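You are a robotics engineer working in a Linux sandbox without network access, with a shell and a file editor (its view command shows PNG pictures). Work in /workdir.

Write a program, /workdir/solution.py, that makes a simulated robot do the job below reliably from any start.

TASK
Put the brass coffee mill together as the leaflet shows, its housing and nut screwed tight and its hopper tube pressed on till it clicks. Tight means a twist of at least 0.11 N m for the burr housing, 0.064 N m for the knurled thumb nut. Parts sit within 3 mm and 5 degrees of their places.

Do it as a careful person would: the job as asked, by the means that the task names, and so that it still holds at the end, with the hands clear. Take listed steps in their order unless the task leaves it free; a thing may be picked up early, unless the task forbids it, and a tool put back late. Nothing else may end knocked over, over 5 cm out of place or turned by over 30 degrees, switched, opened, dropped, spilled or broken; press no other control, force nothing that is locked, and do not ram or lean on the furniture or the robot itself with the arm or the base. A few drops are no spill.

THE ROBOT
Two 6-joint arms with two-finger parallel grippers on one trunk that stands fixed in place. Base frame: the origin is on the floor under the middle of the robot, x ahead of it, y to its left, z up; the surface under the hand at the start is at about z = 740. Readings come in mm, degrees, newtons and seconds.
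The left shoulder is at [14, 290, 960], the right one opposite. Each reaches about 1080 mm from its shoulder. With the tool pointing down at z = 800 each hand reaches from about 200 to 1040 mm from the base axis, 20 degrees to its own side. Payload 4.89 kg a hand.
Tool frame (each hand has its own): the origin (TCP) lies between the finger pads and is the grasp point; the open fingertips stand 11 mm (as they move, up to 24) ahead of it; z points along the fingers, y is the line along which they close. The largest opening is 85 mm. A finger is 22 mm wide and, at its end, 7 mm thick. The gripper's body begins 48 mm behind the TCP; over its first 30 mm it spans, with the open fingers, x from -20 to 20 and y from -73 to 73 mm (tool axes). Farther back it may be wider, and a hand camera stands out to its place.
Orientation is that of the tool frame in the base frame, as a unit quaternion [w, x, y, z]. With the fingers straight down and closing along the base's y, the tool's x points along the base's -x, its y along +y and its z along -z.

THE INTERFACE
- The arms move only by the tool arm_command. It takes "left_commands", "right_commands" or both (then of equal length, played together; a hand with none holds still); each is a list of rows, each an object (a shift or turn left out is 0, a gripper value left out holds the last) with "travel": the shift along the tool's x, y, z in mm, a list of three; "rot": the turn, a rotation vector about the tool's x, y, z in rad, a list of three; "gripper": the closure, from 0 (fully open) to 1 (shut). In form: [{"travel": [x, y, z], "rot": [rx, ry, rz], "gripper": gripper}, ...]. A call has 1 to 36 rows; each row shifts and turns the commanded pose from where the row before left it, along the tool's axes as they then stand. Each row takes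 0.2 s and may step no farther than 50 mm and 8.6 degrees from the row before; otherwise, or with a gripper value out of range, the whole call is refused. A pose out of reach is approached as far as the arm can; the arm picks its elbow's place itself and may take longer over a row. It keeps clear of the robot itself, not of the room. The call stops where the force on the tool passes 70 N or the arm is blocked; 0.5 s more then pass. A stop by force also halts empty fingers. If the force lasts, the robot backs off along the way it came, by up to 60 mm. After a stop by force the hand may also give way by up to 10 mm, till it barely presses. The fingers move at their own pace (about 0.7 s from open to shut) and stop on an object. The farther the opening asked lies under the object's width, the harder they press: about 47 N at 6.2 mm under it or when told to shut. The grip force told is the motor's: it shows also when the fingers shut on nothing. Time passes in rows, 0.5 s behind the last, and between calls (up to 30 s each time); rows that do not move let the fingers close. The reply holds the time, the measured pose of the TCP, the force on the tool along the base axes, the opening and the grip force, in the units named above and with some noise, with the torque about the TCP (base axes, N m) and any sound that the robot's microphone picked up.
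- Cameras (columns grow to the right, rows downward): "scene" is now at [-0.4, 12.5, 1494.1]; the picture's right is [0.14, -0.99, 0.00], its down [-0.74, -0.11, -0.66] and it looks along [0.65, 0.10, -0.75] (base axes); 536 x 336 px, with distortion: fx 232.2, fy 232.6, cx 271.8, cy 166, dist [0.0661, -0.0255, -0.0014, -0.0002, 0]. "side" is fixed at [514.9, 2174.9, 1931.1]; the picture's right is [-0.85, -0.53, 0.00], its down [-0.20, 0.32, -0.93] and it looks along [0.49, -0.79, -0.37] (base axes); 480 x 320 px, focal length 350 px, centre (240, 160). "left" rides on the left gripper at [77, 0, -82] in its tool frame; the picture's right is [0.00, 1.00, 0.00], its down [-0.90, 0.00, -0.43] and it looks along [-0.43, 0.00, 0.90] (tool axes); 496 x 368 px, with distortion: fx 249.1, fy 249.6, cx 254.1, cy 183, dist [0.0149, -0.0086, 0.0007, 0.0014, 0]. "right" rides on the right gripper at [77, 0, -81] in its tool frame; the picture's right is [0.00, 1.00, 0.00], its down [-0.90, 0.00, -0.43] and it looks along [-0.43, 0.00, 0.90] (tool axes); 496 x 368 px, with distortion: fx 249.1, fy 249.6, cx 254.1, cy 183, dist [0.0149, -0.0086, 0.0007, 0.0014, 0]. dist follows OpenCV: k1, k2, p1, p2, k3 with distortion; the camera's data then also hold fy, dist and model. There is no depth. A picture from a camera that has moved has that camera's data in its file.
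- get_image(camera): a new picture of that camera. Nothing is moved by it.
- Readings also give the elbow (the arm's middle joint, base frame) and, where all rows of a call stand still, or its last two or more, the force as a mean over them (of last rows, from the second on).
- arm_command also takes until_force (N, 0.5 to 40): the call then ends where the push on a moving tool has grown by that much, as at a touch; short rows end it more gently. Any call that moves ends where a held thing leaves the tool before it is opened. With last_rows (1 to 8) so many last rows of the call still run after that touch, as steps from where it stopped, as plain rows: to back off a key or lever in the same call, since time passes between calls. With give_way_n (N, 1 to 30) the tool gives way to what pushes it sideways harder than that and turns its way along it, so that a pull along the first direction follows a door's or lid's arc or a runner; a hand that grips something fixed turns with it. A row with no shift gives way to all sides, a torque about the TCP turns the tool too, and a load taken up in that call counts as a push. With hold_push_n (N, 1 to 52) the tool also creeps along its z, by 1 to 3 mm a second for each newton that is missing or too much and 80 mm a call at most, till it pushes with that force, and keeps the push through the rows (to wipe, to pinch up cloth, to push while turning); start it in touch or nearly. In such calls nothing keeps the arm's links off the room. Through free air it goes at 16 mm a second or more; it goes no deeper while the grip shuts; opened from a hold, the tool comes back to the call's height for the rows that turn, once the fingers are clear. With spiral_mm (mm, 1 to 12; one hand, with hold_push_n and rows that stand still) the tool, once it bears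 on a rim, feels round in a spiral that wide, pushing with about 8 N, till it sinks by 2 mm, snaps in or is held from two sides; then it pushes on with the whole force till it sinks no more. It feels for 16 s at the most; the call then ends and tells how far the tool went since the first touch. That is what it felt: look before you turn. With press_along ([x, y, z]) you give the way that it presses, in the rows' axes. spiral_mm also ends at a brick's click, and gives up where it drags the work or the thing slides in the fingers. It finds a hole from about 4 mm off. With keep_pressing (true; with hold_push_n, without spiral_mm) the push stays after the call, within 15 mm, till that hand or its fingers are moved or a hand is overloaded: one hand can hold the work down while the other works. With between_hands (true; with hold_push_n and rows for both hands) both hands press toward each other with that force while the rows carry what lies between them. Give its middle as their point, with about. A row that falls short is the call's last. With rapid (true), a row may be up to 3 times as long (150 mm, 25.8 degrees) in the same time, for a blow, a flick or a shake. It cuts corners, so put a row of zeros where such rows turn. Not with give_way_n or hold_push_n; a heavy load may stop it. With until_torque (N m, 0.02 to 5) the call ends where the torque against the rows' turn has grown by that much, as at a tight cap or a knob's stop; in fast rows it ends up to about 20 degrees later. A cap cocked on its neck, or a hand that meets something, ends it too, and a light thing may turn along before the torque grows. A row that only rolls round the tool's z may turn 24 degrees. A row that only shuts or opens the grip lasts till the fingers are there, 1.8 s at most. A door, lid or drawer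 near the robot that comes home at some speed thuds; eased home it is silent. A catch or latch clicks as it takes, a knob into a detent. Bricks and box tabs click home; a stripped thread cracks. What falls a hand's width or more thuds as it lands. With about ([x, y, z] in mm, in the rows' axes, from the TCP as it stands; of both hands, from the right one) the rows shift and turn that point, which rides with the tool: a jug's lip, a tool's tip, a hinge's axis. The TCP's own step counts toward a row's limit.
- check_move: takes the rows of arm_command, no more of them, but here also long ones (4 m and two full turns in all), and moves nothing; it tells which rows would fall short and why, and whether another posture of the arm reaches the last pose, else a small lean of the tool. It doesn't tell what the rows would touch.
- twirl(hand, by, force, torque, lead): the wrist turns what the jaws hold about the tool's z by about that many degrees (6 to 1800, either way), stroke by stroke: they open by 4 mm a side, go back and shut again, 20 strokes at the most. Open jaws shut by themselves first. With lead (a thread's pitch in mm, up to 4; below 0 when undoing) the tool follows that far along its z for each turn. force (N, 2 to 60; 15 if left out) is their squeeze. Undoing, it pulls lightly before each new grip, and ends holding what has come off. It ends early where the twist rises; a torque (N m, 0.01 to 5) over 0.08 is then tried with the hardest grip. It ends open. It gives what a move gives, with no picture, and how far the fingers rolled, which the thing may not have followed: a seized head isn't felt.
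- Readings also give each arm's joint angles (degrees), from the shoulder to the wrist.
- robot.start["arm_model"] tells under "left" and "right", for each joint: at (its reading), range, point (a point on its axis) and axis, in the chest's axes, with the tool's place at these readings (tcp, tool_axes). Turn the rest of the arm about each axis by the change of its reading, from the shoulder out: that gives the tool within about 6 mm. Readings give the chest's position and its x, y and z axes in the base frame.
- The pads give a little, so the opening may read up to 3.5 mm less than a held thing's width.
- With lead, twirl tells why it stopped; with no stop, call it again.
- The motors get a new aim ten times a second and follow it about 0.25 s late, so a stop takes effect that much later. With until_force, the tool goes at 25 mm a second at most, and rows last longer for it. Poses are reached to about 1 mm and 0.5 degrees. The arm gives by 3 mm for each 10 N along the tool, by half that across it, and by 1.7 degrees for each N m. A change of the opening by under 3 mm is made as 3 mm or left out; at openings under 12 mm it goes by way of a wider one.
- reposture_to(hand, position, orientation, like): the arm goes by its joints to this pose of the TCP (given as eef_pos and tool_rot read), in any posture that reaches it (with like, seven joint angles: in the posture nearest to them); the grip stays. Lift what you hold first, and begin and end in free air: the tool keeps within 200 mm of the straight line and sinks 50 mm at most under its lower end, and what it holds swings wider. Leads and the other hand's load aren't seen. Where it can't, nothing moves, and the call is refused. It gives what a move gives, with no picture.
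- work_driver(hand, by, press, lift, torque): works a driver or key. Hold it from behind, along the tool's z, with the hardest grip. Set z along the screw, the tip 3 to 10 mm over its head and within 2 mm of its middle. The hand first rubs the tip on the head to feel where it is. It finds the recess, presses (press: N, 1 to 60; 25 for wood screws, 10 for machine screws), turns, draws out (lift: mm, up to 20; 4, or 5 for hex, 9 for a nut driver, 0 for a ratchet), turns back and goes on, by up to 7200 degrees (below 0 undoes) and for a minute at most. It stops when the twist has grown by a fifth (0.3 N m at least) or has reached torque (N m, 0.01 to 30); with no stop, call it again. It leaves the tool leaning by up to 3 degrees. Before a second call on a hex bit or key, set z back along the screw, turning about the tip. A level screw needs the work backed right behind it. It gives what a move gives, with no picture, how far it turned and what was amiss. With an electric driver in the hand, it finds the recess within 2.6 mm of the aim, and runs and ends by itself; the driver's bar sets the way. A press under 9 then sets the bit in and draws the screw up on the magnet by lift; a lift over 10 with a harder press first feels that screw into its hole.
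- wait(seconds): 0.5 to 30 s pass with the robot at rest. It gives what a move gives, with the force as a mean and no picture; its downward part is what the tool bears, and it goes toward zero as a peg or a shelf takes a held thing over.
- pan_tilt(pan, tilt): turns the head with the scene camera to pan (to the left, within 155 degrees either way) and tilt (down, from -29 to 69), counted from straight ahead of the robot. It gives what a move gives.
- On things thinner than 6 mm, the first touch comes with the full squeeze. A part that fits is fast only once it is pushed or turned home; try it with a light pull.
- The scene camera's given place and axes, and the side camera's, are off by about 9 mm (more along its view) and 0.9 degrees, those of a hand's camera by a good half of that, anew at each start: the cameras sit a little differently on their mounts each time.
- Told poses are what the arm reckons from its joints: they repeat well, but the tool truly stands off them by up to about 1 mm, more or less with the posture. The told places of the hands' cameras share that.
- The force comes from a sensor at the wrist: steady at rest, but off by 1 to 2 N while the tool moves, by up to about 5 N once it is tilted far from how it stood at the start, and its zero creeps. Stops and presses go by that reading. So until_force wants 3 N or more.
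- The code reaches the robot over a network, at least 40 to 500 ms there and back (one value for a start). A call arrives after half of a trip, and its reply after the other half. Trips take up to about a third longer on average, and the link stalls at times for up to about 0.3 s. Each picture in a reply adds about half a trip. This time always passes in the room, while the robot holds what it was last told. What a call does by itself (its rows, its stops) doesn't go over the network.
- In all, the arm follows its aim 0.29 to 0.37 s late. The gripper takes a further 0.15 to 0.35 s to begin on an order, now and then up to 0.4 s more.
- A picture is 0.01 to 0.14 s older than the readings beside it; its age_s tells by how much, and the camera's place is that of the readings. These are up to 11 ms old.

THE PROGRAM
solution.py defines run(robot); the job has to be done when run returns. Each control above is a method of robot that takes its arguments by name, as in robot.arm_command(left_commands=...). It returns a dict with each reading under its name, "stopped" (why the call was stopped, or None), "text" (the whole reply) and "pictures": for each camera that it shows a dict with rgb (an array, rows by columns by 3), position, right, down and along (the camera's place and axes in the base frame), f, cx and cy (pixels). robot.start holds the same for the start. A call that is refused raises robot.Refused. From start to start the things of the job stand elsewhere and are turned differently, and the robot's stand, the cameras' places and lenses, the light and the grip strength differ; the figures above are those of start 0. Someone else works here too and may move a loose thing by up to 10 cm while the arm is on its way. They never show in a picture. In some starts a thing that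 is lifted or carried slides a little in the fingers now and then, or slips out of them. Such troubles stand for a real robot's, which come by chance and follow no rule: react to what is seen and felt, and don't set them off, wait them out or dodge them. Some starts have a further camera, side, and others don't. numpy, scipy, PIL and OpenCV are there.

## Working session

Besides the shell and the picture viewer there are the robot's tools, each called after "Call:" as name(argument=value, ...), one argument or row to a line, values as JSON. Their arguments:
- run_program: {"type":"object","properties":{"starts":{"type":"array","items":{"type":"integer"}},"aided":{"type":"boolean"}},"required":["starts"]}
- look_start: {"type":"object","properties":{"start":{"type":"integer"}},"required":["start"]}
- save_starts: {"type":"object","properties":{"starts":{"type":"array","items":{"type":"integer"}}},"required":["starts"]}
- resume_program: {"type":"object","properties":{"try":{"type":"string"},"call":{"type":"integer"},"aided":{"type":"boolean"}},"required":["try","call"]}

Start 0 reads:
t: 0.0
left_eef_pos: [550.0, 106.9, 1087.6]
left_tool_rot: [0.0, 0.001, 1.0, 0.0]
left_wrist_force: [0.0, 0.0, 0.0]
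left_torque: [0.0, 0.0, 0.0]
left_grip_width: 85.2
left_gripper_force: 0.0
left_joint angles: [19.3, 10.5, 0.0, 86.6, 97.0, 90.0, 19.2]
left_elbow: [131.1, 388.1, 1378.1]
right_eef_pos: [588.1, -367.6, 1055.8]
right_tool_rot: [0.0, 0.001, 1.0, 0.0]
right_wrist_force: [0.0, 0.0, 0.0]
right_torque: [0.0, 0.0, 0.0]
right_grip_width: 85.2
right_gripper_force: 0.1
right_joint angles: [-8.9, 4.2, 0.0, 98.5, 102.7, 89.9, -8.9]
right_elbow: [91.9, -418.0, 1384.0]
chest position: [0.0, -0.2, 960.2]
chest axes: [[1.0, -0.0003, 0.0], [0.0003, 1.0, 0.0], [0.0, 0.0, 1.0]]
head pan, tilt: [8.3, 48.8]
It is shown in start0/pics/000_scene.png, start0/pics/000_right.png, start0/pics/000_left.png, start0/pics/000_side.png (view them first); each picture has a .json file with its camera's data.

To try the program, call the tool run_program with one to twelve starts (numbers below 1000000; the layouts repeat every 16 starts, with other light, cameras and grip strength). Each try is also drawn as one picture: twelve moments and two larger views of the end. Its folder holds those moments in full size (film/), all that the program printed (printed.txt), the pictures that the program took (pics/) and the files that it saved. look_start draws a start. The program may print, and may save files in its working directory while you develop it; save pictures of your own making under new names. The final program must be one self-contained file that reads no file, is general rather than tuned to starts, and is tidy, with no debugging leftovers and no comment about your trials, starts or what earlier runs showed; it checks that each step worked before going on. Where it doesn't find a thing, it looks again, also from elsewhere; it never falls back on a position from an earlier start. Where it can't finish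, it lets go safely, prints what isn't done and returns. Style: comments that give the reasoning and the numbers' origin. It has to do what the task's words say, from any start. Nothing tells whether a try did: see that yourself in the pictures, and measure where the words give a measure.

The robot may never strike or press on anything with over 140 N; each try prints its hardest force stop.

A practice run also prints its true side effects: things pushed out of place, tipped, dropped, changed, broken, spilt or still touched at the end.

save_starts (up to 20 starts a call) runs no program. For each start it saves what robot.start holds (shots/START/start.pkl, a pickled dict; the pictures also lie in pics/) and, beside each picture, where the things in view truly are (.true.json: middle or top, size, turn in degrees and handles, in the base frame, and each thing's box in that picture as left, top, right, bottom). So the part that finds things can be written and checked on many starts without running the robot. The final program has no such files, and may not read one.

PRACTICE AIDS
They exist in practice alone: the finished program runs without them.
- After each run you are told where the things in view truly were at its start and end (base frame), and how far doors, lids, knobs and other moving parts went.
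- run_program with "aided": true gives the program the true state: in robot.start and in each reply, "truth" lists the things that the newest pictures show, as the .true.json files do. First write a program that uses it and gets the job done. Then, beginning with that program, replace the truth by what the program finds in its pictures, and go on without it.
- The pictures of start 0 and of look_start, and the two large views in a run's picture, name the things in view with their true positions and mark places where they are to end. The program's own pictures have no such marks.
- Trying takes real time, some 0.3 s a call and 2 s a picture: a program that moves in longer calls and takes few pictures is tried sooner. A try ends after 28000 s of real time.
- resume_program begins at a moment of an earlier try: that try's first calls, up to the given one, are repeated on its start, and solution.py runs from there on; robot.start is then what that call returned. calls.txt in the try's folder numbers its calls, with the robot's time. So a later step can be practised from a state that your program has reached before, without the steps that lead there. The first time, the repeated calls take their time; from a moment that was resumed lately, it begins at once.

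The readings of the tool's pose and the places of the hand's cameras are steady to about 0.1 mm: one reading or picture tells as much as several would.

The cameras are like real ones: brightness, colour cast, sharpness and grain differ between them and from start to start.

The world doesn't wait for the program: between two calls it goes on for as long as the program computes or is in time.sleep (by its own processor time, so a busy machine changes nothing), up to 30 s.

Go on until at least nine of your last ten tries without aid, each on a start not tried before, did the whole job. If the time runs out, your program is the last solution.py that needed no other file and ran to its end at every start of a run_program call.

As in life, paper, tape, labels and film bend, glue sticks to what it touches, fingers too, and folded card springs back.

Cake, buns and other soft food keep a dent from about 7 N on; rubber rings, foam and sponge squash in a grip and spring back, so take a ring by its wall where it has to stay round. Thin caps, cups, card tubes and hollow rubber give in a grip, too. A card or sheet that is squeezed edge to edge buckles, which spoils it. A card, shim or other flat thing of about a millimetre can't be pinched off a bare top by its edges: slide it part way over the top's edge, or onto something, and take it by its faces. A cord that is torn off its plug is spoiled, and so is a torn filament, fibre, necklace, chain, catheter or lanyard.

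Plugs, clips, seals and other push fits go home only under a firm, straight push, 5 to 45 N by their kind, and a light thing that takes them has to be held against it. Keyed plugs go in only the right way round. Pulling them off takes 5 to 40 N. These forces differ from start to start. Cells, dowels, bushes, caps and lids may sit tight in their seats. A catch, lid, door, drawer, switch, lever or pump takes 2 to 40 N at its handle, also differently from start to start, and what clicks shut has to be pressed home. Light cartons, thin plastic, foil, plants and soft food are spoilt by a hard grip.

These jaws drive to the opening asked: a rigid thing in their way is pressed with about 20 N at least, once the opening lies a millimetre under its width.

```bash
cd /workdir; ls -laR . | head -60; cat start0/pics/*.json
```

```text
.:
total 16
drwxr-xr-x  4 agent agent 4096 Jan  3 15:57 .
drwxr-xr-x 22 root  root  4096 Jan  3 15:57 ..
drwxr-xr-x  2 agent agent 4096 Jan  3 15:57 pics
drwxr-xr-x  3 agent agent 4096 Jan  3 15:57 start0

./pics:
total 8
drwxr-xr-x 2 agent agent 4096 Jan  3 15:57 .
drwxr-xr-x 4 agent agent 4096 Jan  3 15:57 ..

./start0:
total 12
drwxr-xr-x 3 agent agent 4096 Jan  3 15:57 .
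drwxr-xr-x 4 agent agent 4096 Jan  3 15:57 ..
drwxr-xr-x 2 agent agent 4096 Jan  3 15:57 pics

./start0/pics:
total 1068
drwxr-xr-x 2 agent agent   4096 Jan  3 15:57 .
drwxr-xr-x 3 agent agent   4096 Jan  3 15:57 ..
-rw-r--r-- 1 agent agent    267 Jan  1  1970 000_left.json
-rw-r--r-- 1 agent agent 278124 Jan  1  1970 000_left.png
-rw-r--r-- 1 agent agent    270 Jan  1  1970 000_right.json
-rw-r--r-- 1 agent agent 222147 Jan  1  1970 000_right.png
-rw-r--r-- 1 agent agent    272 Jan  1  1970 000_scene.json
-rw-r--r-- 1 agent agent 296086 Jan  1  1970 000_scene.png
-rw-r--r-- 1 agent agent    198 Jan  1  1970 000_side.json
-rw-r--r-- 1 agent agent 263423 Jan  1  1970 000_side.png
{"position": [472.1, 105.9, 1170.7], "right": [0.0009, 1.0, 0.0005], "down": [0.9034, -0.001, 0.4287], "along": [0.4287, 0.0, -0.9034], "f": 249.1, "cx": 254.1, "cy": 183.0, "fy": 249.6, "dist": [0.0149, -0.0086, 0.0007, 0.0014, 0], "model": "radial", "age_s": 0.023}{"position": [511.4, -368.7, 1135.7], "right": [0.0011, 1.0, 0.0007], "down": [0.903, -0.0014, 0.4297], "along": [0.4297, 0.0002, -0.903], "f": 249.1, "cx": 254.1, "cy": 183.0, "fy": 249.6, "dist": [0.0149, -0.0086, 0.0007, 0.0014, 0], "model": "radial", "age_s": 0.044}{"position": [-0.4, 12.5, 1494.1], "right": [0.1449, -0.9894, 0.0], "down": [-0.7446, -0.109, -0.6585], "along": [0.6516, 0.0954, -0.7526], "f": 232.2, "cx": 271.8, "cy": 166.0, "fy": 232.6, "dist": [0.0661, -0.0255, -0.0014, -0.0002, 0], "model": "radial", "age_s": 0.03}{"position": [514.9, 2174.9, 1931.1], "right": [-0.8476, -0.5307, 0.0], "down": [-0.1973, 0.3151, -0.9283], "along": [0.4927, -0.7868, -0.3718], "f": 349.9, "cx": 240.0, "cy": 160.0, "age_s": 0.068}
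```

View /workdir/start0/pics/000_scene.png

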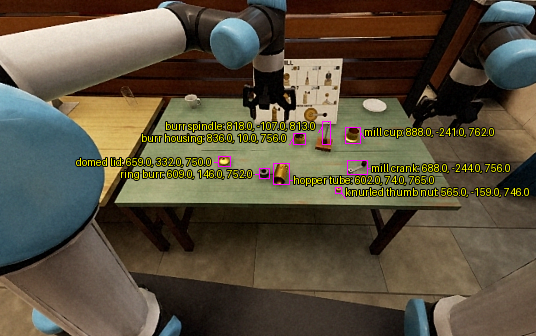

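View /workdir/start0/pics/000_right.png

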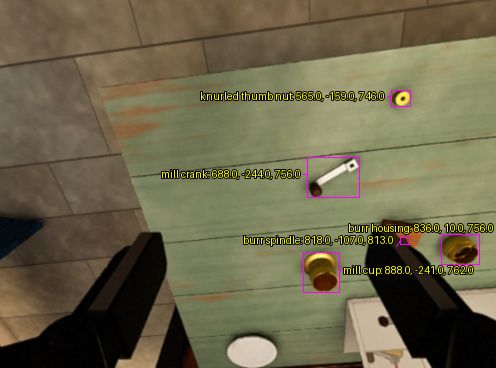

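View /workdir/start0/pics/000_left.png

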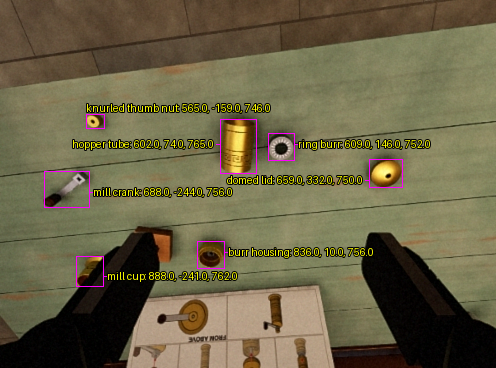

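View /workdir/start0/pics/000_side.png

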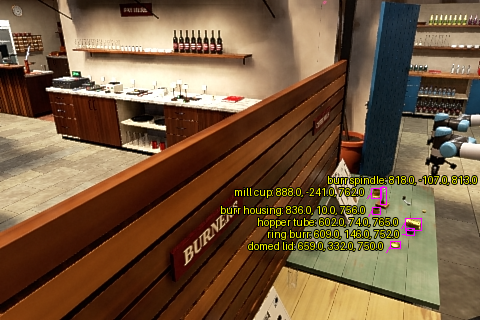

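Call:
save_starts(
  starts=[0,1,2,3,4,5,6,7,8,9,10,11,12,13,14,15],
)

```text
shots/0: start.pkl, pics/000_scene.true.json, pics/000_right.true.json, pics/000_left.true.json, pics/000_side.true.json
shots/1: start.pkl, pics/000_scene.true.json, pics/000_right.true.json, pics/000_left.true.json, pics/000_side.true.json
shots/2: start.pkl, pics/000_scene.true.json, pics/000_right.true.json, pics/000_left.true.json, pics/000_side.true.json
shots/3: start.pkl, pics/000_scene.true.json, pics/000_right.true.json, pics/000_left.true.json, pics/000_side.true.json
shots/4: start.pkl, pics/000_scene.true.json, pics/000_right.true.json, pics/000_left.true.json, pics/000_side.true.json
shots/5: start.pkl, pics/000_scene.true.json, pics/000_right.true.json, pics/000_left.true.json, pics/000_side.true.json
shots/6: start.pkl, pics/000_scene.true.json, pics/000_right.true.json, pics/000_left.true.json, pics/000_side.true.json
shots/7: start.pkl, pics/000_scene.true.json, pics/000_right.true.json, pics/000_left.true.json, pics/000_side.true.json
shots/8: start.pkl, pics/000_scene.true.json, pics/000_right.true.json, pics/000_left.true.json, pics/000_side.true.json
shots/9: start.pkl, pics/000_scene.true.json, pics/000_right.true.json, pics/000_left.true.json, pics/000_side.true.json
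shots/10: start.pkl, pics/000_scene.true.json, pics/000_right.true.json, pics/000_left.true.json, pics/000_side.true.json
shots/11: start.pkl, pics/000_scene.true.json, pics/000_right.true.json, pics/000_left.true.json, pics/000_side.true.json
shots/12: start.pkl, pics/000_scene.true.json, pics/000_right.true.json, pics/000_left.true.json, pics/000_side.true.json
shots/13: start.pkl, pics/000_scene.true.json, pics/000_right.true.json, pics/000_left.true.json, pics/000_side.true.json
shots/14: start.pkl, pics/000_scene.true.json, pics/000_right.true.json, pics/000_left.true.json, pics/000_side.true.json
shots/15: start.pkl, pics/000_scene.true.json, pics/000_right.true.json, pics/000_left.true.json, pics/000_side.true.json
```

```bash
cd /workdir; ls -R shots | head -40; nproc; free -g; python3 -c "import cv2,scipy,numpy,sys;print(cv2.__version__,scipy.__version__,numpy.__version__,sys.version)"; pip list 2>/dev/null
```

```text
shots:
0
1
10
11
12
13
14
15
2
3
4
5
6
7
8
9

shots/0:
pics
start.pkl

shots/0/pics:
000_left.json
000_left.png
000_left.true.json
000_right.json
000_right.png
000_right.true.json
000_scene.json
000_scene.png
000_scene.true.json
000_side.json
000_side.png
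000_side.true.json

shots/1:
pics
start.pkl

2
               total        used        free      shared  buff/cache   available
Mem:               3           0           3           0           0           3
Swap:              0           0           0
4.12.0 1.16.1 2.3.5 3.13.15 (main, Aug  5 2026, 12:25:43) [GCC 15.3.0]
```

```bash
cd /workdir; cat shots/0/pics/000_scene.true.json; echo; python3 -c "
import pickle
d=pickle.load(open('shots/0/start.pkl','rb'))
for k,v in d.items():
    if k=='pictures':
        for c,p in v.items(): print(c,{a:(b if a!='rgb' else b.shape) for a,b in p.items()})
    else: print(k,v)
"
```

```text
{"time_s": 0.0, "things": [{"name": "mill cup", "centre": [888.0, -241.0, 762.0], "size": [66.0, 66.0, 45.0], "yaw": 6.0, "tilt": 0, "foot_top_z": [740.0, 785.0], "box": [345, 127, 360, 143]}, {"name": "burr spindle", "centre": [818.0, -107.0, 813.0], "size": [29.0, 29.0, 136.0], "yaw": -99.0, "tilt": 0, "foot_top_z": [745.0, 881.0], "box": [322, 121, 330, 144]}, {"name": "ring burr", "centre": [609.0, 146.0, 752.0], "size": [40.0, 40.0, 24.0], "yaw": -84.0, "tilt": 0, "foot_top_z": [740.0, 764.0], "box": [259, 168, 269, 178]}, {"name": "domed lid", "centre": [659.0, 332.0, 750.0], "size": [51.0, 51.0, 21.0], "yaw": 157.0, "tilt": 0, "foot_top_z": [740.0, 761.0], "box": [218, 156, 230, 166]}, {"name": "mill crank", "centre": [688.0, -244.0, 756.0], "size": [86.0, 19.0, 32.0], "yaw": -55.0, "tilt": 0, "foot_top_z": [740.0, 772.0], "box": [347, 160, 367, 174]}, {"name": "burr housing", "centre": [836.0, 10.0, 756.0], "size": [51.0, 51.0, 33.0], "yaw": -113.0, "tilt": 0, "foot_top_z": [740.0, 773.0], "box": [293, 133, 305, 144]}, {"name": "hopper tube", "centre": [602.0, 74.0, 765.0], "size": [51.0, 51.0, 75.0], "yaw": -7.0, "tilt": 90, "foot_top_z":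 [740.0, 791.0], "box": [273, 163, 289, 184]}, {"name": "knurled thumb nut", "centre": [565.0, -159.0, 746.0], "size": [20.0, 19.0, 13.0], "yaw": -163.0, "tilt": 0, "foot_top_z": [740.0, 753.0], "box": [335, 187, 341, 193]}]}
stopped None
text t: 0.0
left_eef_pos: [550.0, 106.9, 1087.6]
left_tool_rot: [0.0, 0.001, 1.0, 0.0]
left_wrist_force: [0.0, 0.0, 0.0]
left_torque: [0.0, 0.0, 0.0]
left_grip_width: 85.2
left_gripper_force: 0.0
left_joint angles: [19.3, 10.5, 0.0, 86.6, 97.0, 90.0, 19.2]
left_elbow: [131.1, 388.1, 1378.1]
right_eef_pos: [588.1, -367.6, 1055.8]
right_tool_rot: [0.0, 0.001, 1.0, 0.0]
right_wrist_force: [0.0, 0.0, 0.0]
right_torque: [0.0, 0.0, 0.0]
right_grip_width: 85.2
right_gripper_force: 0.1
right_joint angles: [-8.9, 4.2, 0.0, 98.5, 102.7, 89.9, -8.9]
right_elbow: [91.9, -418.0, 1384.0]
chest position: [0.0, -0.2, 960.2]
chest axes: [[1.0, -0.0003, 0.0], [0.0003, 1.0, 0.0], [0.0, 0.0, 1.0]]
head pan, tilt: [8.3, 48.8]
t 0.0
left_eef_pos [550.0, 106.9, 1087.6]
left_tool_rot [0.0, 0.001, 1.0, 0.0]
left_wrist_force [0.0, 0.0, 0.0]
left_torque [0.0, 0.0, 0.0]
left_grip_width 85.2
left_gripper_force 0.0
left_joint angles [19.3, 10.5, 0.0, 86.6, 97.0, 90.0, 19.2]
left_elbow [131.1, 388.1, 1378.1]
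right_eef_pos [588.1, -367.6, 1055.8]
right_tool_rot [0.0, 0.001, 1.0, 0.0]
right_wrist_force [0.0, 0.0, 0.0]
right_torque [0.0, 0.0, 0.0]
right_grip_width 85.2
right_gripper_force 0.1
right_joint angles [-8.9, 4.2, 0.0, 98.5, 102.7, 89.9, -8.9]
right_elbow [91.9, -418.0, 1384.0]
chest position [0.0, -0.2, 960.2]
chest axes [[1.0, -0.0003, 0.0], [0.0003, 1.0, 0.0], [0.0, 0.0, 1.0]]
head pan, tilt [8.3, 48.8]
scene {'position': array([-4.0000e-01,  1.2500e+01,  1.4941e+03]), 'right': array([ 0.1449, -0.9894,  0.    ]), 'down': array([-0.7446, -0.109 , -0.6585]), 'along': array([ 0.6516,  0.0954, -0.7526]), 'f': 232.2, 'cx': 271.8, 'cy': 166.0, 'fy': 232.6, 'dist': array([ 0.0661, -0.0255, -0.0014, -0.0002,  0.    ]), 'model': 'radial', 'age_s': 0.03, 'rgb': (336, 536, 3)}
right {'position': array([ 511.4, -368.7, 1135.7]), 'right': array([1.1e-03, 1.0e+00, 7.0e-04]), 'down': array([ 0.903 , -0.0014,  0.4297]), 'along': array([ 4.297e-01,  2.000e-04, -9.030e-01]), 'f': 249.1, 'cx': 254.1, 'cy': 183.0, 'fy': 249.6, 'dist': array([ 0.0149, -0.0086,  0.0007,  0.0014,  0.    ]), 'model': 'radial', 'age_s': 0.044, 'rgb': (368, 496, 3)}
left {'position': array([ 472.1,  105.9, 1170.7]), 'right': array([9.e-04, 1.e+00, 5.e-04]), 'down': array([ 0.9034, -0.001 ,  0.4287]), 'along': array([ 0.4287,  0.    , -0.9034]), 'f': 249.1, 'cx': 254.1, 'cy': 183.0, 'fy': 249.6, 'dist': array([ 0.0149, -0.0086,  0.0007,  0.0014,  0.    ]), 'model': 'radial', 'age_s': 0.023, 'rgb': (368, 496, 3)}
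side {'position': array([ 514.9, 2174.9, 1931.1]), 'right': array([-0.8476, -0.5307,  0.    ]), 'down': array([-0.1973,  0.3151, -0.9283]), 'along': array([ 0.4927, -0.7868, -0.3718]), 'f': 349.9, 'cx': 240.0, 'cy': 160.0, 'age_s': 0.068, 'rgb': (320, 480, 3)}
arm_model {'left': {'at': [19.26, 10.45, 0.0, 86.63, 97.05, 90.02, 19.21], 'range': [[-170.0, 170.0], [-95.0, 112.0], [0.0, 0.0], [2.0, 164.0], [-66.0, 273.0], [-170.0, 170.0], [-175.0, 175.0]], 'point': [[60.0, 420.0, 0.0], [14.5, 289.7, 0.0], [14.5, 289.7, 0.0], [130.5, 388.0, 417.9], [497.7, 259.7, 369.6], [455.8, 139.8, 369.6], [550.2, 106.9, 269.5]], 'axis': [[0.0, 0.0, -1.0], [0.3298, 0.9441, 0.0], [0.0, 0.0, 0.0], [0.3298, 0.9441, 0.0], [-0.3298, -0.9441, 0.0], [0.9441, -0.3298, -0.0007], [0.0005, -0.0005, 1.0]], 'slides': [False, False, False, False, False, False, False], 'tcp': [550.1, 106.9, 127.5], 'tool_axes': [[-1.0, 0.0007, 0.0005], [0.0007, 1.0, 0.0005], [-0.0005, 0.0005, -1.0]]}, 'right': {'at': [-8.94, 4.2, 0.0, 98.5, 102.73, 89.95, -8.88], 'range': [[-170.0, 170.0], [-95.0, 112.0], [0.0, 0.0], [2.0, 164.0], [-66.0, 273.0], [-170.0, 170.0], [-175.0, 175.0]], 'point': [[60.0, -420.0, 0.0], [81.4, -283.7, 0.0], [81.4, -283.7, 0.0], [91.9, -417.9, 423.9], [469.6, -477.3, 337.7], [489.4, -351.9, 337.7], [588.2, -367.3, 237.7]], 'axis': [[0.0, 0.0, 1.0], [0.1554, 0.9879, 0.0], [0.0, 0.0, 0.0], [0.1554, 0.9879, 0.0], [-0.1554, -0.9879, 0.0], [-0.9879, 0.1554, -0.0005], [0.0006, 0.0008, -1.0]], 'slides': [False, False, False, False, False, False, False], 'tcp': [588.3, -367.2, 95.7], 'tool_axes': [[-1.0, 0.001, -0.0006], [0.001, 1.0, 0.0008], [0.0006, 0.0008, -1.0]]}}
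```

```bash
cd /workdir; python3 -c "
import cv2,numpy as np
for g in range(2):
  ims=[cv2.imread(f'shots/{i}/pics/000_scene.png') for i in range(g*8,g*8+8)]
  ims=[cv2.resize(i,(804,504),interpolation=cv2.INTER_CUBIC) for i in ims]
  cv2.imwrite(f'pics/all{g}.png',np.vstack([np.hstack(ims[r*2:r*2+2]) for r in range(4)]))
"
```

```text
(no output)
```

View /workdir/pics/all0.png

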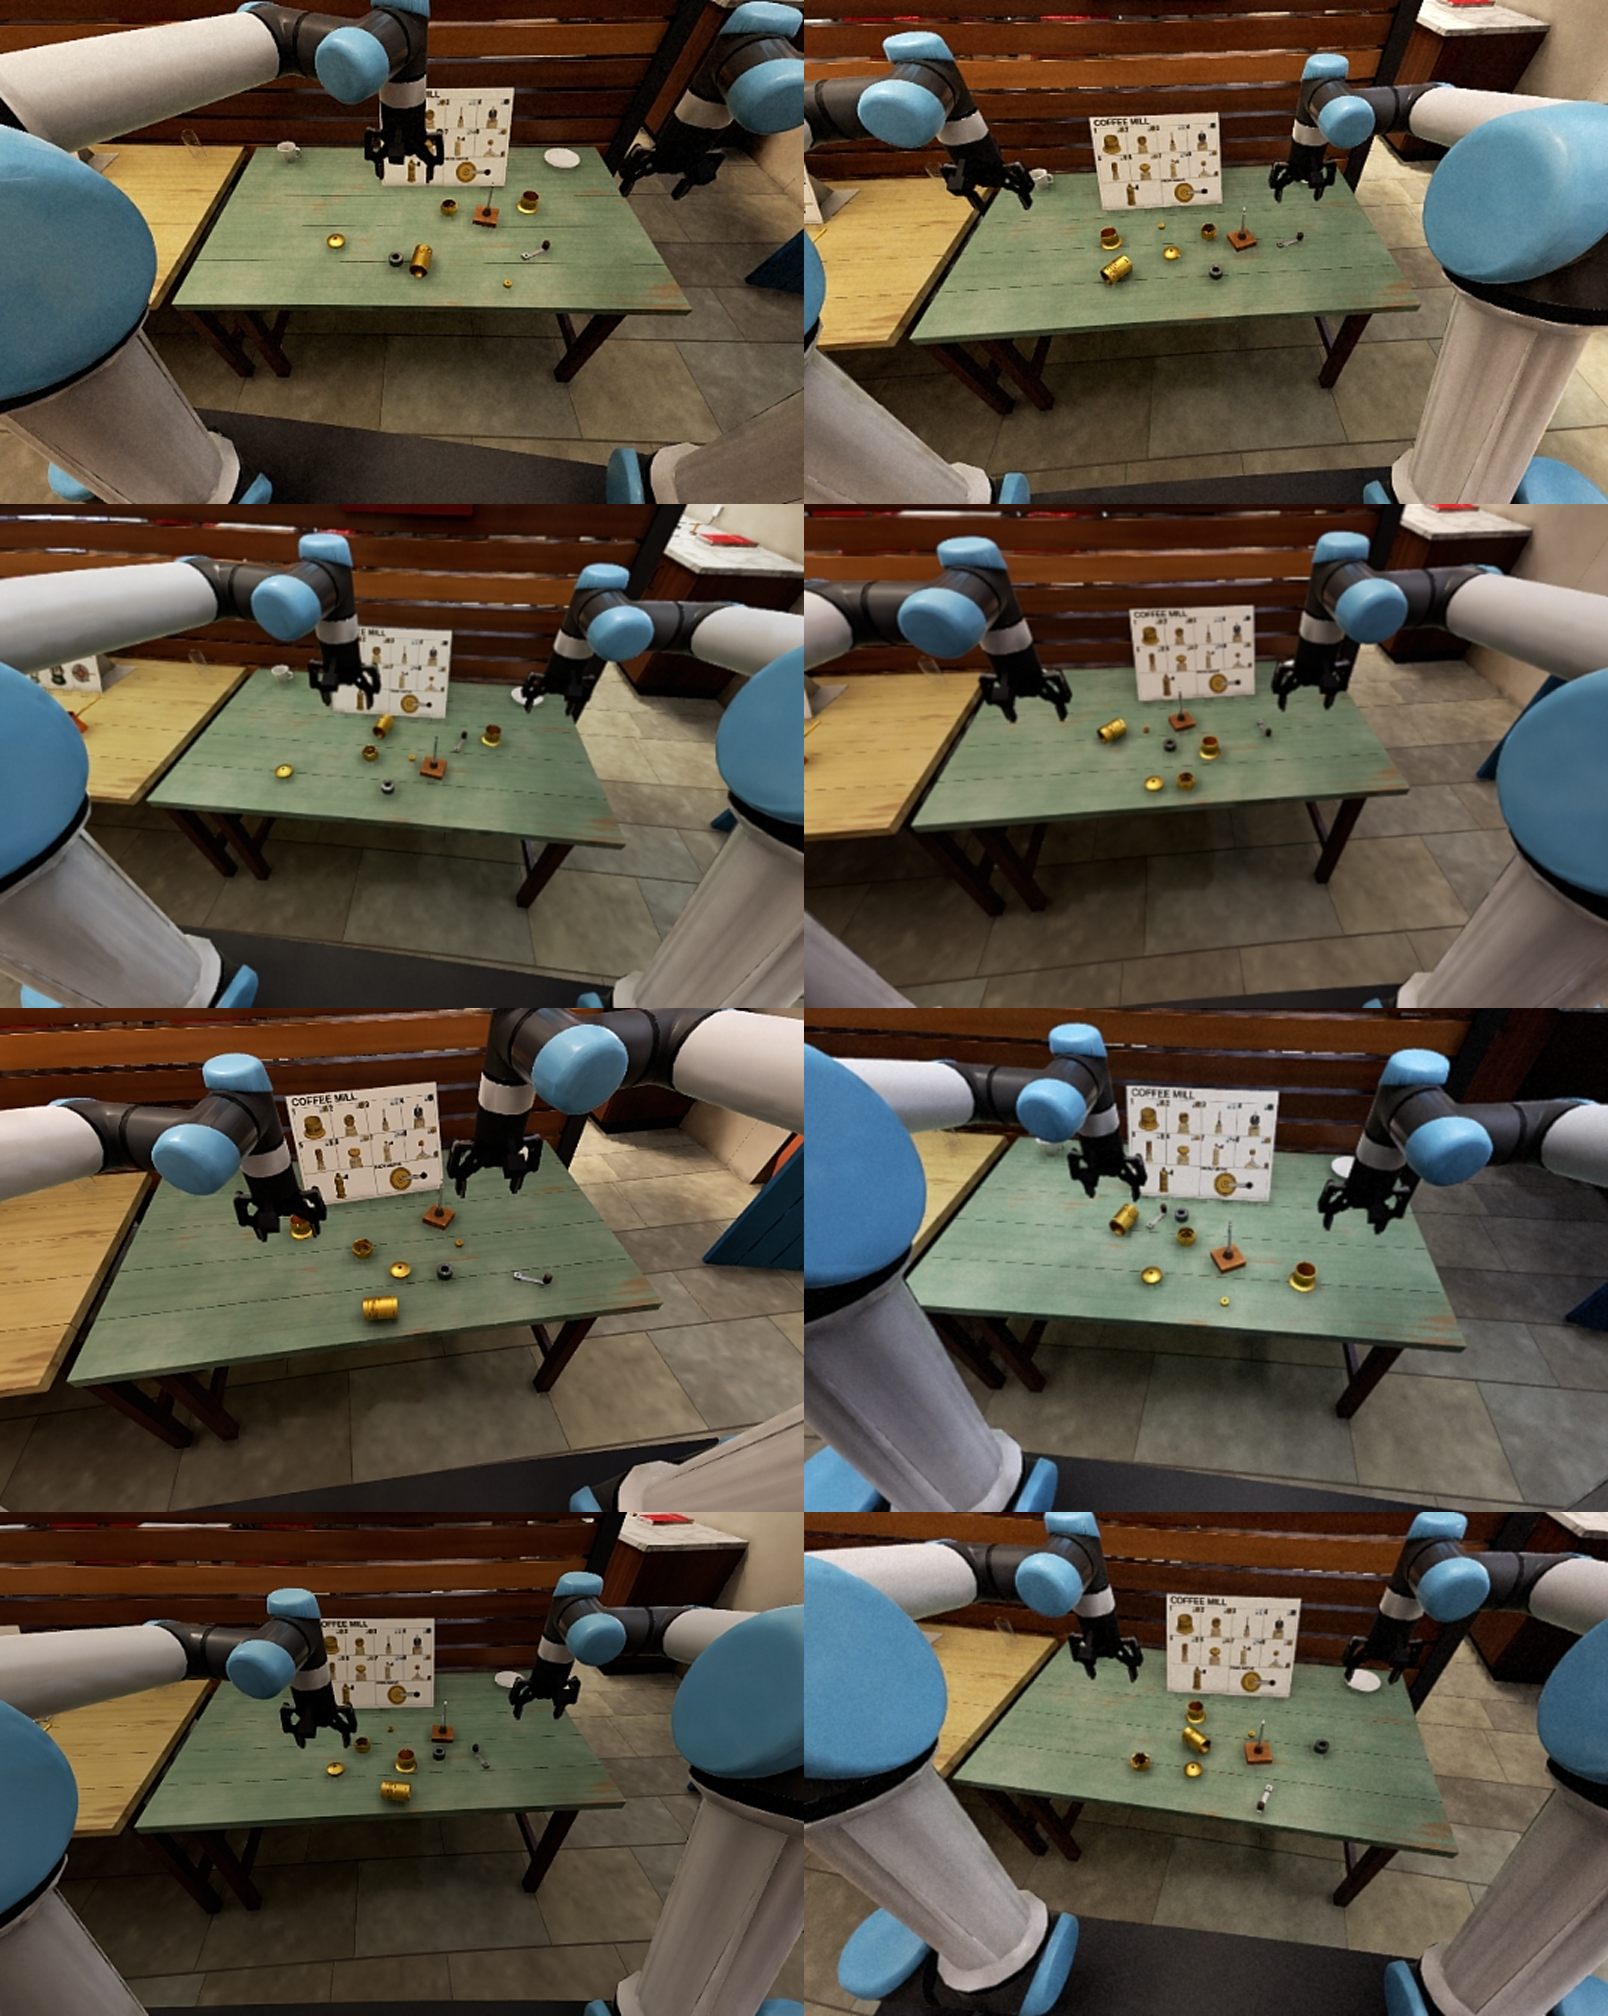

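View /workdir/pics/all1.png

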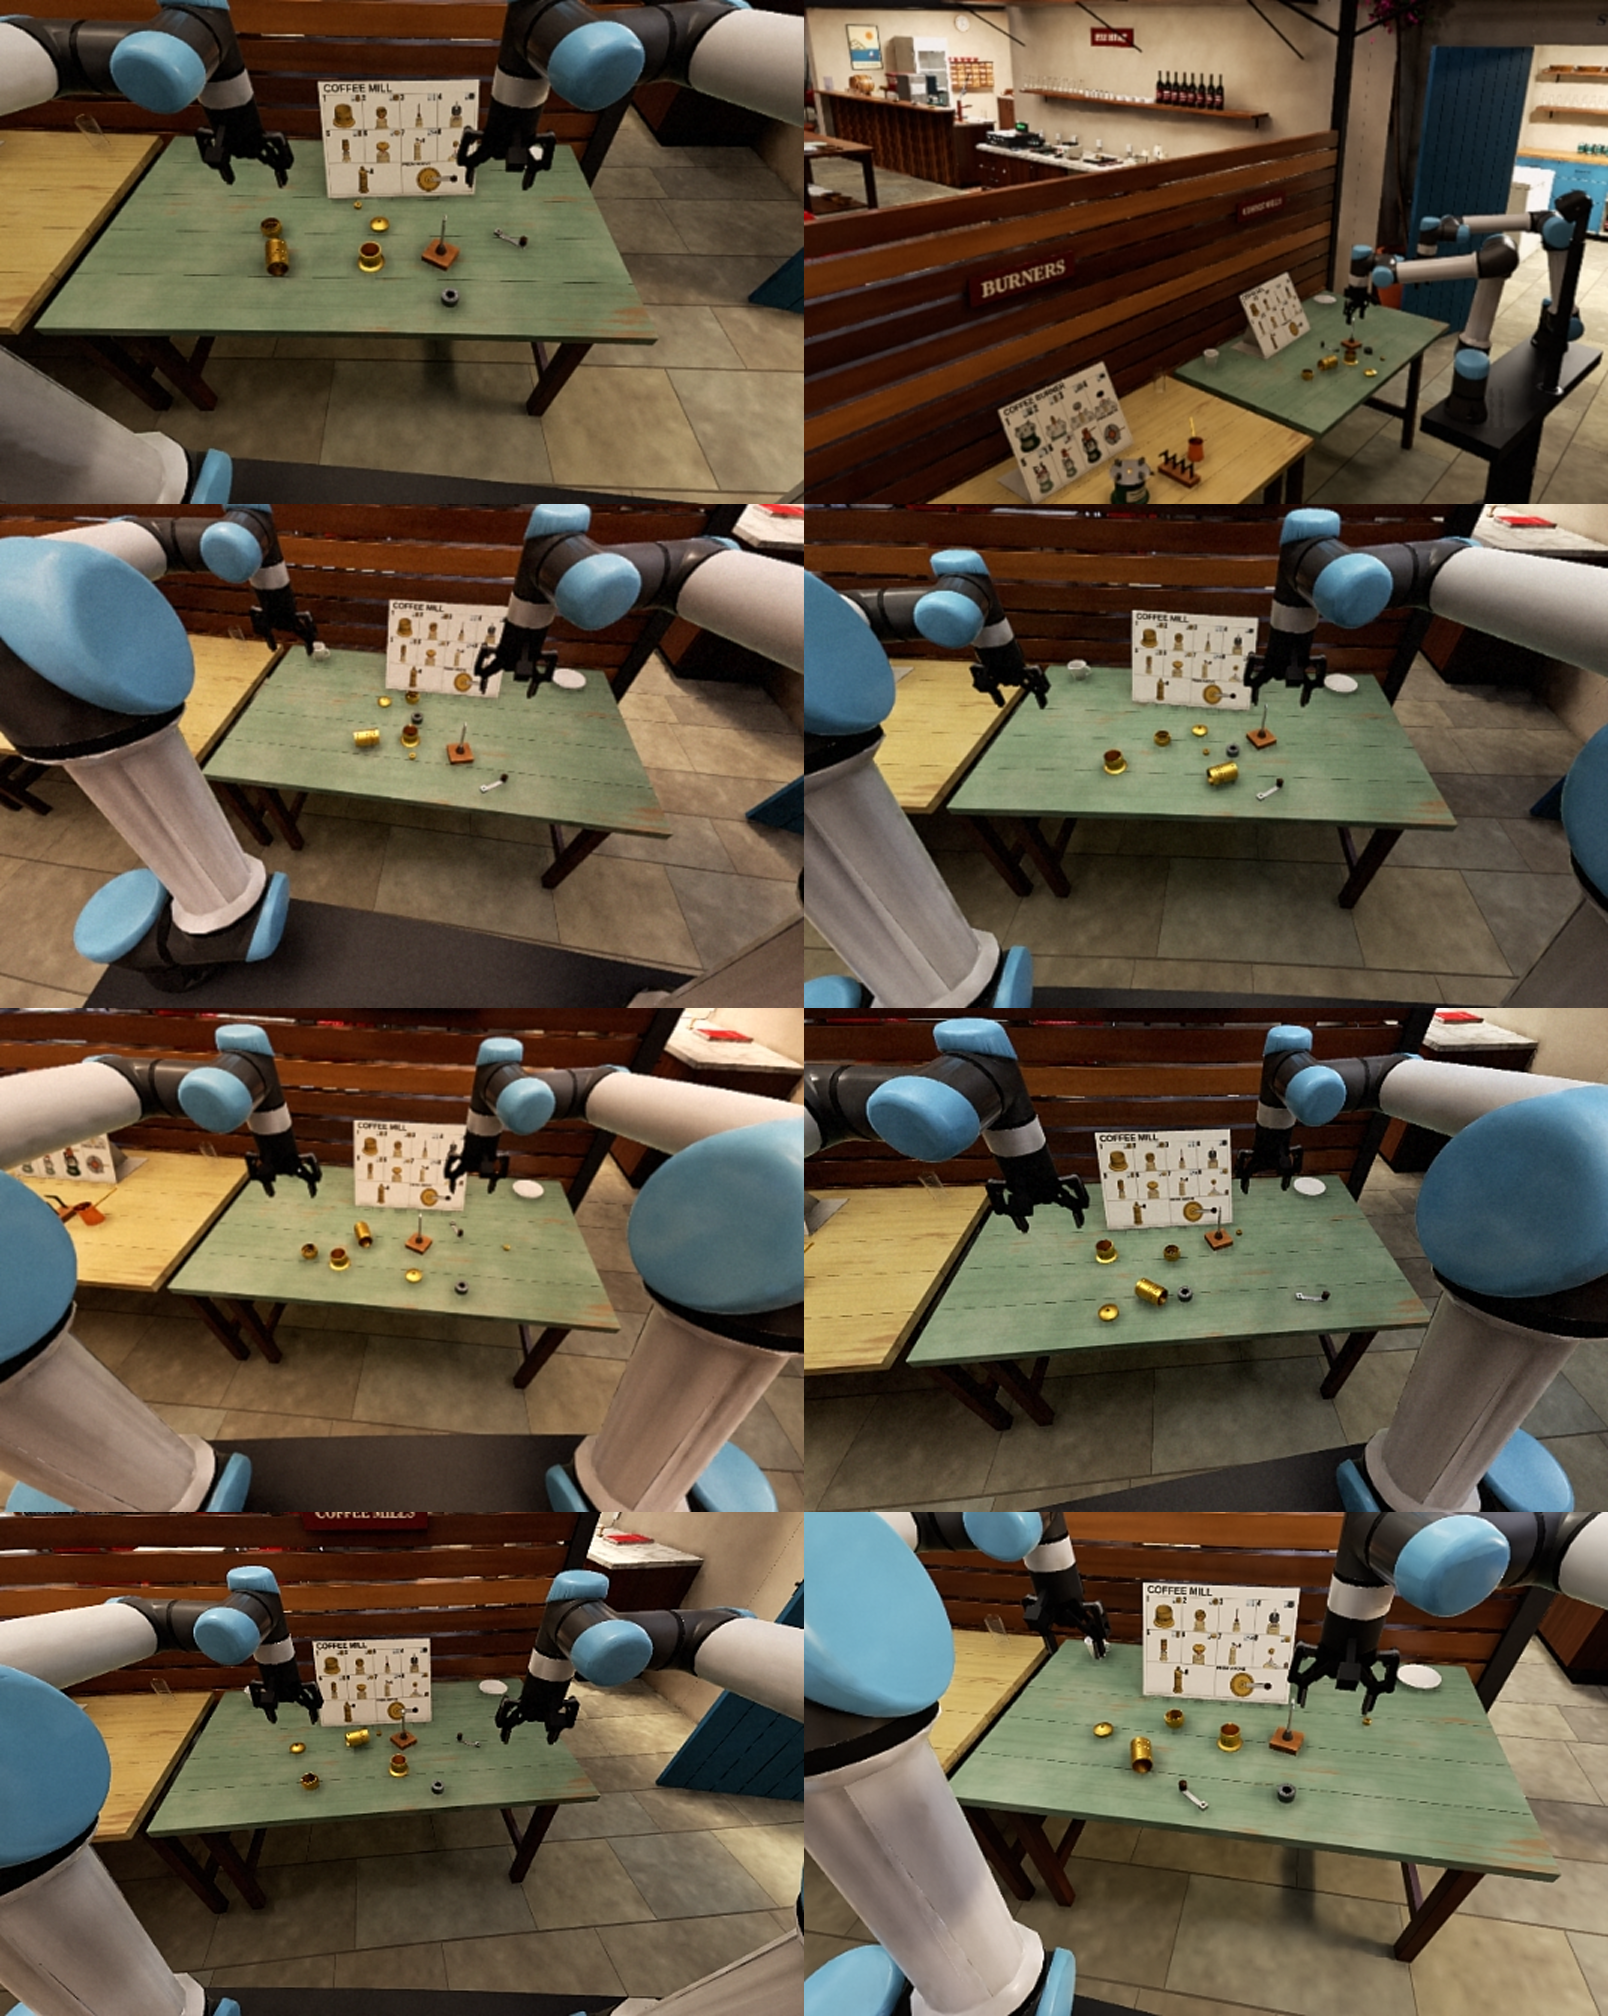

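```bash
cd /workdir; python3 -c "
import json,glob,pickle
for i in range(16):
    T={}
    for f in glob.glob(f'shots/{i}/pics/*.true.json'):
        for t in json.load(open(f))['things']: T[t['name']]=t
    d=pickle.load(open(f'shots/{i}/start.pkl','rb'))
    print(i,d['left_eef_pos'],d['right_eef_pos'],d['chest position'],d['head pan, tilt'],list(d['pictures']))
    for n in sorted(T):
        t=T[n];print('   ',n,t['centre'],t['size'],t['yaw'],t['tilt'],t['foot_top_z'],{k:v for k,v in t.items() if k not in ('name','centre','size','yaw','tilt','foot_top_z','box')} or '')
"
```

```text
0 [550.0, 106.9, 1087.6] [588.1, -367.6, 1055.8] [0.0, -0.2, 960.2] [8.3, 48.8] ['scene', 'right', 'left', 'side']
    burr housing [836.0, 10.0, 756.0] [51.0, 51.0, 33.0] -113.0 0 [740.0, 773.0] 
    burr spindle [818.0, -107.0, 813.0] [29.0, 29.0, 136.0] -99.0 0 [745.0, 881.0] 
    domed lid [659.0, 332.0, 750.0] [51.0, 51.0, 21.0] 157.0 0 [740.0, 761.0] 
    hopper tube [602.0, 74.0, 765.0] [51.0, 51.0, 75.0] -7.0 90 [740.0, 791.0] 
    knurled thumb nut [565.0, -159.0, 746.0] [20.0, 19.0, 13.0] -163.0 0 [740.0, 753.0] 
    mill crank [688.0, -244.0, 756.0] [86.0, 19.0, 32.0] -55.0 0 [740.0, 772.0] 
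    mill cup [888.0, -241.0, 762.0] [66.0, 66.0, 45.0] 6.0 0 [740.0, 785.0] 
    ring burr [609.0, 146.0, 752.0] [40.0, 40.0, 24.0] -84.0 0 [740.0, 764.0] 
1 [614.5, 381.6, 1064.6] [678.2, -259.2, 1006.7] [-0.1, -0.0, 960.0] [-4.1, 44.0] ['scene', 'right', 'left', 'side']
    burr housing [843.0, -50.0, 756.0] [51.0, 51.0, 33.0] -63.0 0 [740.0, 773.0] 
    burr spindle [807.0, -154.0, 813.0] [29.0, 29.0, 136.0] -70.0 0 [745.0, 881.0] 
    domed lid [762.0, 68.0, 750.0] [51.0, 51.0, 21.0] 72.0 0 [740.0, 761.0] 
    hopper tube [690.0, 222.0, 765.0] [51.0, 51.0, 75.0] 138.0 90 [740.0, 791.0] 
    knurled thumb nut [891.0, 104.0, 746.0] [20.0, 19.0, 13.0] -115.0 0 [740.0, 753.0] 
    mill crank [789.0, -306.0, 756.0] [86.0, 19.0, 32.0] -71.0 0 [740.0, 772.0] 
    mill cup [830.0, 261.0, 762.0] [66.0, 66.0, 45.0] 178.0 0 [740.0, 785.0] 
    ring burr [672.0, -62.0, 752.0] [40.0, 40.0, 24.0] 77.0 0 [740.0, 764.0] 
    spindle block [807.0, -154.0, 749.0] [70.0, 70.0, 19.0] -70.0 0 [740.0, 759.0] 
2 [559.8, 196.9, 1071.8] [661.1, -264.5, 1021.3] [-0.1, 0.0, 960.2] [6.7, 44.9] ['scene', 'right', 'left', 'side']
    burr housing [715.0, 203.0, 756.0] [51.0, 51.0, 33.0] 108.0 0 [740.0, 773.0] 
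    burr spindle [684.0, -5.0, 813.0] [29.0, 29.0, 136.0] -101.0 0 [745.0, 881.0] 
    domed lid [613.0, 450.0, 750.0] [51.0, 51.0, 21.0] -66.0 0 [740.0, 761.0] 
    hopper tube [848.0, 181.0, 765.0] [51.0, 51.0, 75.0] -15.0 90 [740.0, 791.0] 
    knurled thumb nut [721.0, 67.0, 746.0] [20.0, 19.0, 13.0] -47.0 0 [740.0, 753.0] 
    mill crank [810.0, -89.0, 756.0] [86.0, 19.0, 32.0] -20.0 0 [740.0, 772.0] 
    mill cup [852.0, -196.0, 762.0] [66.0, 66.0, 45.0] -36.0 0 [740.0, 785.0] 
    ring burr [588.0, 124.0, 752.0] [40.0, 40.0, 24.0] 45.0 0 [740.0, 764.0] 
    spindle block [684.0, -5.0, 749.0] [70.0, 70.0, 19.0] -101.0 0 [740.0, 759.0] 
3 [596.4, 280.9, 1065.6] [595.3, -253.6, 1071.6] [0.1, -0.0, 960.0] [-4.4, 43.6] ['scene', 'right', 'left', 'side']
    burr housing [682.0, 1.0, 756.0] [51.0, 51.0, 33.0] 145.0 0 [740.0, 773.0] 
    burr spindle [957.0, 9.0, 813.0] [29.0, 29.0, 136.0] -69.0 0 [745.0, 881.0] 
    domed lid [686.0, 90.0, 750.0] [51.0, 51.0, 21.0] -143.0 0 [740.0, 761.0] 
    hopper tube [903.0, 228.0, 765.0] [51.0, 51.0, 75.0] 134.0 90 [740.0, 791.0] 
    knurled thumb nut [924.0, 125.0, 746.0] [20.0, 19.0, 13.0] 69.0 0 [740.0, 753.0] 
    mill crank [905.0, -259.0, 756.0] [86.0, 19.0, 32.0] -167.0 0 [740.0, 772.0] 
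    mill cup [815.0, -75.0, 762.0] [66.0, 66.0, 45.0] 157.0 0 [740.0, 785.0] 
    ring burr [838.0, 46.0, 752.0] [40.0, 40.0, 24.0] 167.0 0 [740.0, 764.0] 
4 [542.0, 144.0, 994.2] [517.3, -214.1, 1081.4] [0.1, -0.0, 960.0] [-7.1, 47.4] ['scene', 'right', 'left', 'side']
    burr housing [710.0, 23.0, 756.0] [51.0, 51.0, 33.0] -76.0 0 [740.0, 773.0] 
    burr spindle [817.0, -201.0, 813.0] [29.0, 29.0, 136.0] -126.0 0 [745.0, 881.0] 
    domed lid [631.0, -68.0, 750.0] [51.0, 51.0, 21.0] -17.0 0 [740.0, 761.0] 
    hopper tube [512.0, -10.0, 765.0] [51.0, 51.0, 75.0] 88.0 90 [740.0, 791.0] 
    knurled thumb nut [707.0, -238.0, 746.0] [20.0, 19.0, 13.0] -138.0 0 [740.0, 753.0] 
    mill crank [565.0, -391.0, 756.0] [86.0, 19.0, 32.0] -112.0 0 [740.0, 772.0] 
    mill cup [816.0, 189.0, 762.0] [66.0, 66.0, 45.0] -2.0 0 [740.0, 785.0] 
    ring burr [610.0, -179.0, 752.0] [40.0, 40.0, 24.0] 165.0 0 [740.0, 764.0] 
    spindle block [817.0, -200.0, 749.0] [70.0, 70.0, 19.0] -126.0 0 [740.0, 759.0] 
5 [607.5, 287.5, 985.1] [569.0, -191.5, 986.9] [0.1, 0.1, 959.8] [7.3, 47.8] ['scene', 'right', 'left', 'side']
    burr housing [727.0, 165.0, 756.0] [51.0, 51.0, 33.0] 114.0 0 [740.0, 773.0] 
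    burr spindle [669.0, 46.0, 813.0] [29.0, 29.0, 136.0] -59.0 0 [745.0, 881.0] 
    domed lid [589.0, 231.0, 750.0] [51.0, 51.0, 21.0] -165.0 0 [740.0, 761.0] 
    hopper tube [764.0, 345.0, 765.0] [51.0, 51.0, 75.0] -15.0 90 [740.0, 791.0] 
    knurled thumb nut [533.0, 43.0, 746.0] [20.0, 19.0, 13.0] 12.0 0 [740.0, 753.0] 
    leaflet [1003.0, 160.0, 873.0] [420.0, 193.0, 265.0] -87.0 0 [740.0, 1005.0] 
    mill crank [800.0, 261.0, 756.0] [86.0, 19.0, 32.0] -23.0 0 [740.0, 772.0] 
    mill cup [625.0, -144.0, 762.0] [66.0, 66.0, 45.0] -110.0 0 [740.0, 785.0] 
    ring burr [816.0, 193.0, 752.0] [40.0, 40.0, 24.0] -101.0 0 [740.0, 764.0] 
    spindle block [668.0, 46.0, 749.0] [70.0, 70.0, 19.0] -59.0 0 [740.0, 759.0] 
6 [584.0, 180.0, 1004.3] [696.2, -311.4, 992.0] [0.0, -0.0, 960.0] [-0.1, 43.0] ['scene', 'right', 'left', 'side']
    burr housing [853.0, 143.0, 756.0] [51.0, 51.0, 33.0] -44.0 0 [740.0, 773.0] 
    burr spindle [918.0, -119.0, 813.0] [29.0, 29.0, 136.0] -96.0 0 [745.0, 881.0] 
    domed lid [756.0, 215.0, 750.0] [51.0, 51.0, 21.0] 135.0 0 [740.0, 761.0] 
    hopper tube [653.0, 32.0, 765.0] [51.0, 51.0, 75.0] 80.0 90 [740.0, 791.0] 
    knurled thumb nut [948.0, 56.0, 746.0] [20.0, 19.0, 13.0] 142.0 0 [740.0, 753.0] 
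    mill crank [804.0, -228.0, 756.0] [86.0, 19.0, 32.0] 19.0 0 [740.0, 772.0] 
    mill cup [779.0, 4.0, 762.0] [66.0, 66.0, 45.0] 1.0 0 [740.0, 785.0] 
    ring burr [817.0, -99.0, 752.0] [40.0, 40.0, 24.0] 25.0 0 [740.0, 764.0] 
    spindle block [918.0, -119.0, 749.0] [70.0, 70.0, 19.0] -96.0 0 [740.0, 759.0] 
7 [607.7, 300.4, 1032.2] [669.5, -275.7, 1026.2] [0.0, 0.0, 960.0] [6.9, 49.4] ['scene', 'right', 'left', 'side']
    burr housing [586.0, 277.0, 756.0] [51.0, 51.0, 33.0] 80.0 0 [740.0, 773.0] 
    burr spindle [664.0, -55.0, 813.0] [29.0, 29.0, 136.0] -80.0 0 [745.0, 881.0] 
    domed lid [582.0, 126.0, 750.0] [51.0, 51.0, 21.0] 85.0 0 [740.0, 761.0] 
    hopper tube [682.0, 130.0, 765.0] [51.0, 51.0, 75.0] 50.0 90 [740.0, 791.0] 
    knurled thumb nut [743.0, -33.0, 746.0] [20.0, 19.0, 13.0] 19.0 0 [740.0, 753.0] 
    mill crank [507.0, -76.0, 756.0] [86.0, 19.0, 32.0] 161.0 0 [740.0, 772.0] 
    mill cup [810.0, 150.0, 762.0] [66.0, 66.0, 45.0] -42.0 0 [740.0, 785.0] 
    ring burr [707.0, -240.0, 752.0] [40.0, 40.0, 24.0] -149.0 0 [740.0, 764.0] 
    spindle block [664.0, -55.0, 749.0] [70.0, 70.0, 19.0] -80.0 0 [740.0, 759.0] 
8 [546.3, 315.5, 1042.7] [550.2, -107.3, 1068.6] [-0.1, 0.0, 960.0] [4.8, 48.6] ['scene', 'right', 'left', 'side']
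    burr housing [704.0, 406.0, 756.0] [51.0, 51.0, 33.0] 176.0 0 [740.0, 773.0] 
    burr spindle [659.0, -31.0, 813.0] [29.0, 29.0, 136.0] -117.0 0 [745.0, 881.0] 
    domed lid [750.0, 133.0, 750.0] [51.0, 51.0, 21.0] 141.0 0 [740.0, 761.0] 
    hopper tube [601.0, 359.0, 765.0] [51.0, 51.0, 75.0] -160.0 90 [740.0, 791.0] 
    knurled thumb nut [821.0, 202.0, 746.0] [20.0, 19.0, 13.0] 157.0 0 [740.0, 753.0] 
    mill crank [732.0, -210.0, 756.0] [86.0, 19.0, 32.0] -124.0 0 [740.0, 772.0] 
    mill cup [627.0, 138.0, 762.0] [66.0, 66.0, 45.0] -147.0 0 [740.0, 785.0] 
    ring burr [528.0, -56.0, 752.0] [40.0, 40.0, 24.0] 120.0 0 [740.0, 764.0] 
    spindle block [659.0, -31.0, 749.0] [70.0, 70.0, 19.0] -117.0 0 [740.0, 759.0] Traceback (most recent call last):
  File "<string>", line 8, in <module>
    print(i,d['left_eef_pos'],d['right_eef_pos'],d['chest position'],d['head pan, tilt'],list(d['pictures']))
                                                                     ~^^^^^^^^^^^^^^^^^^
KeyError: 'head pan, tilt'
```

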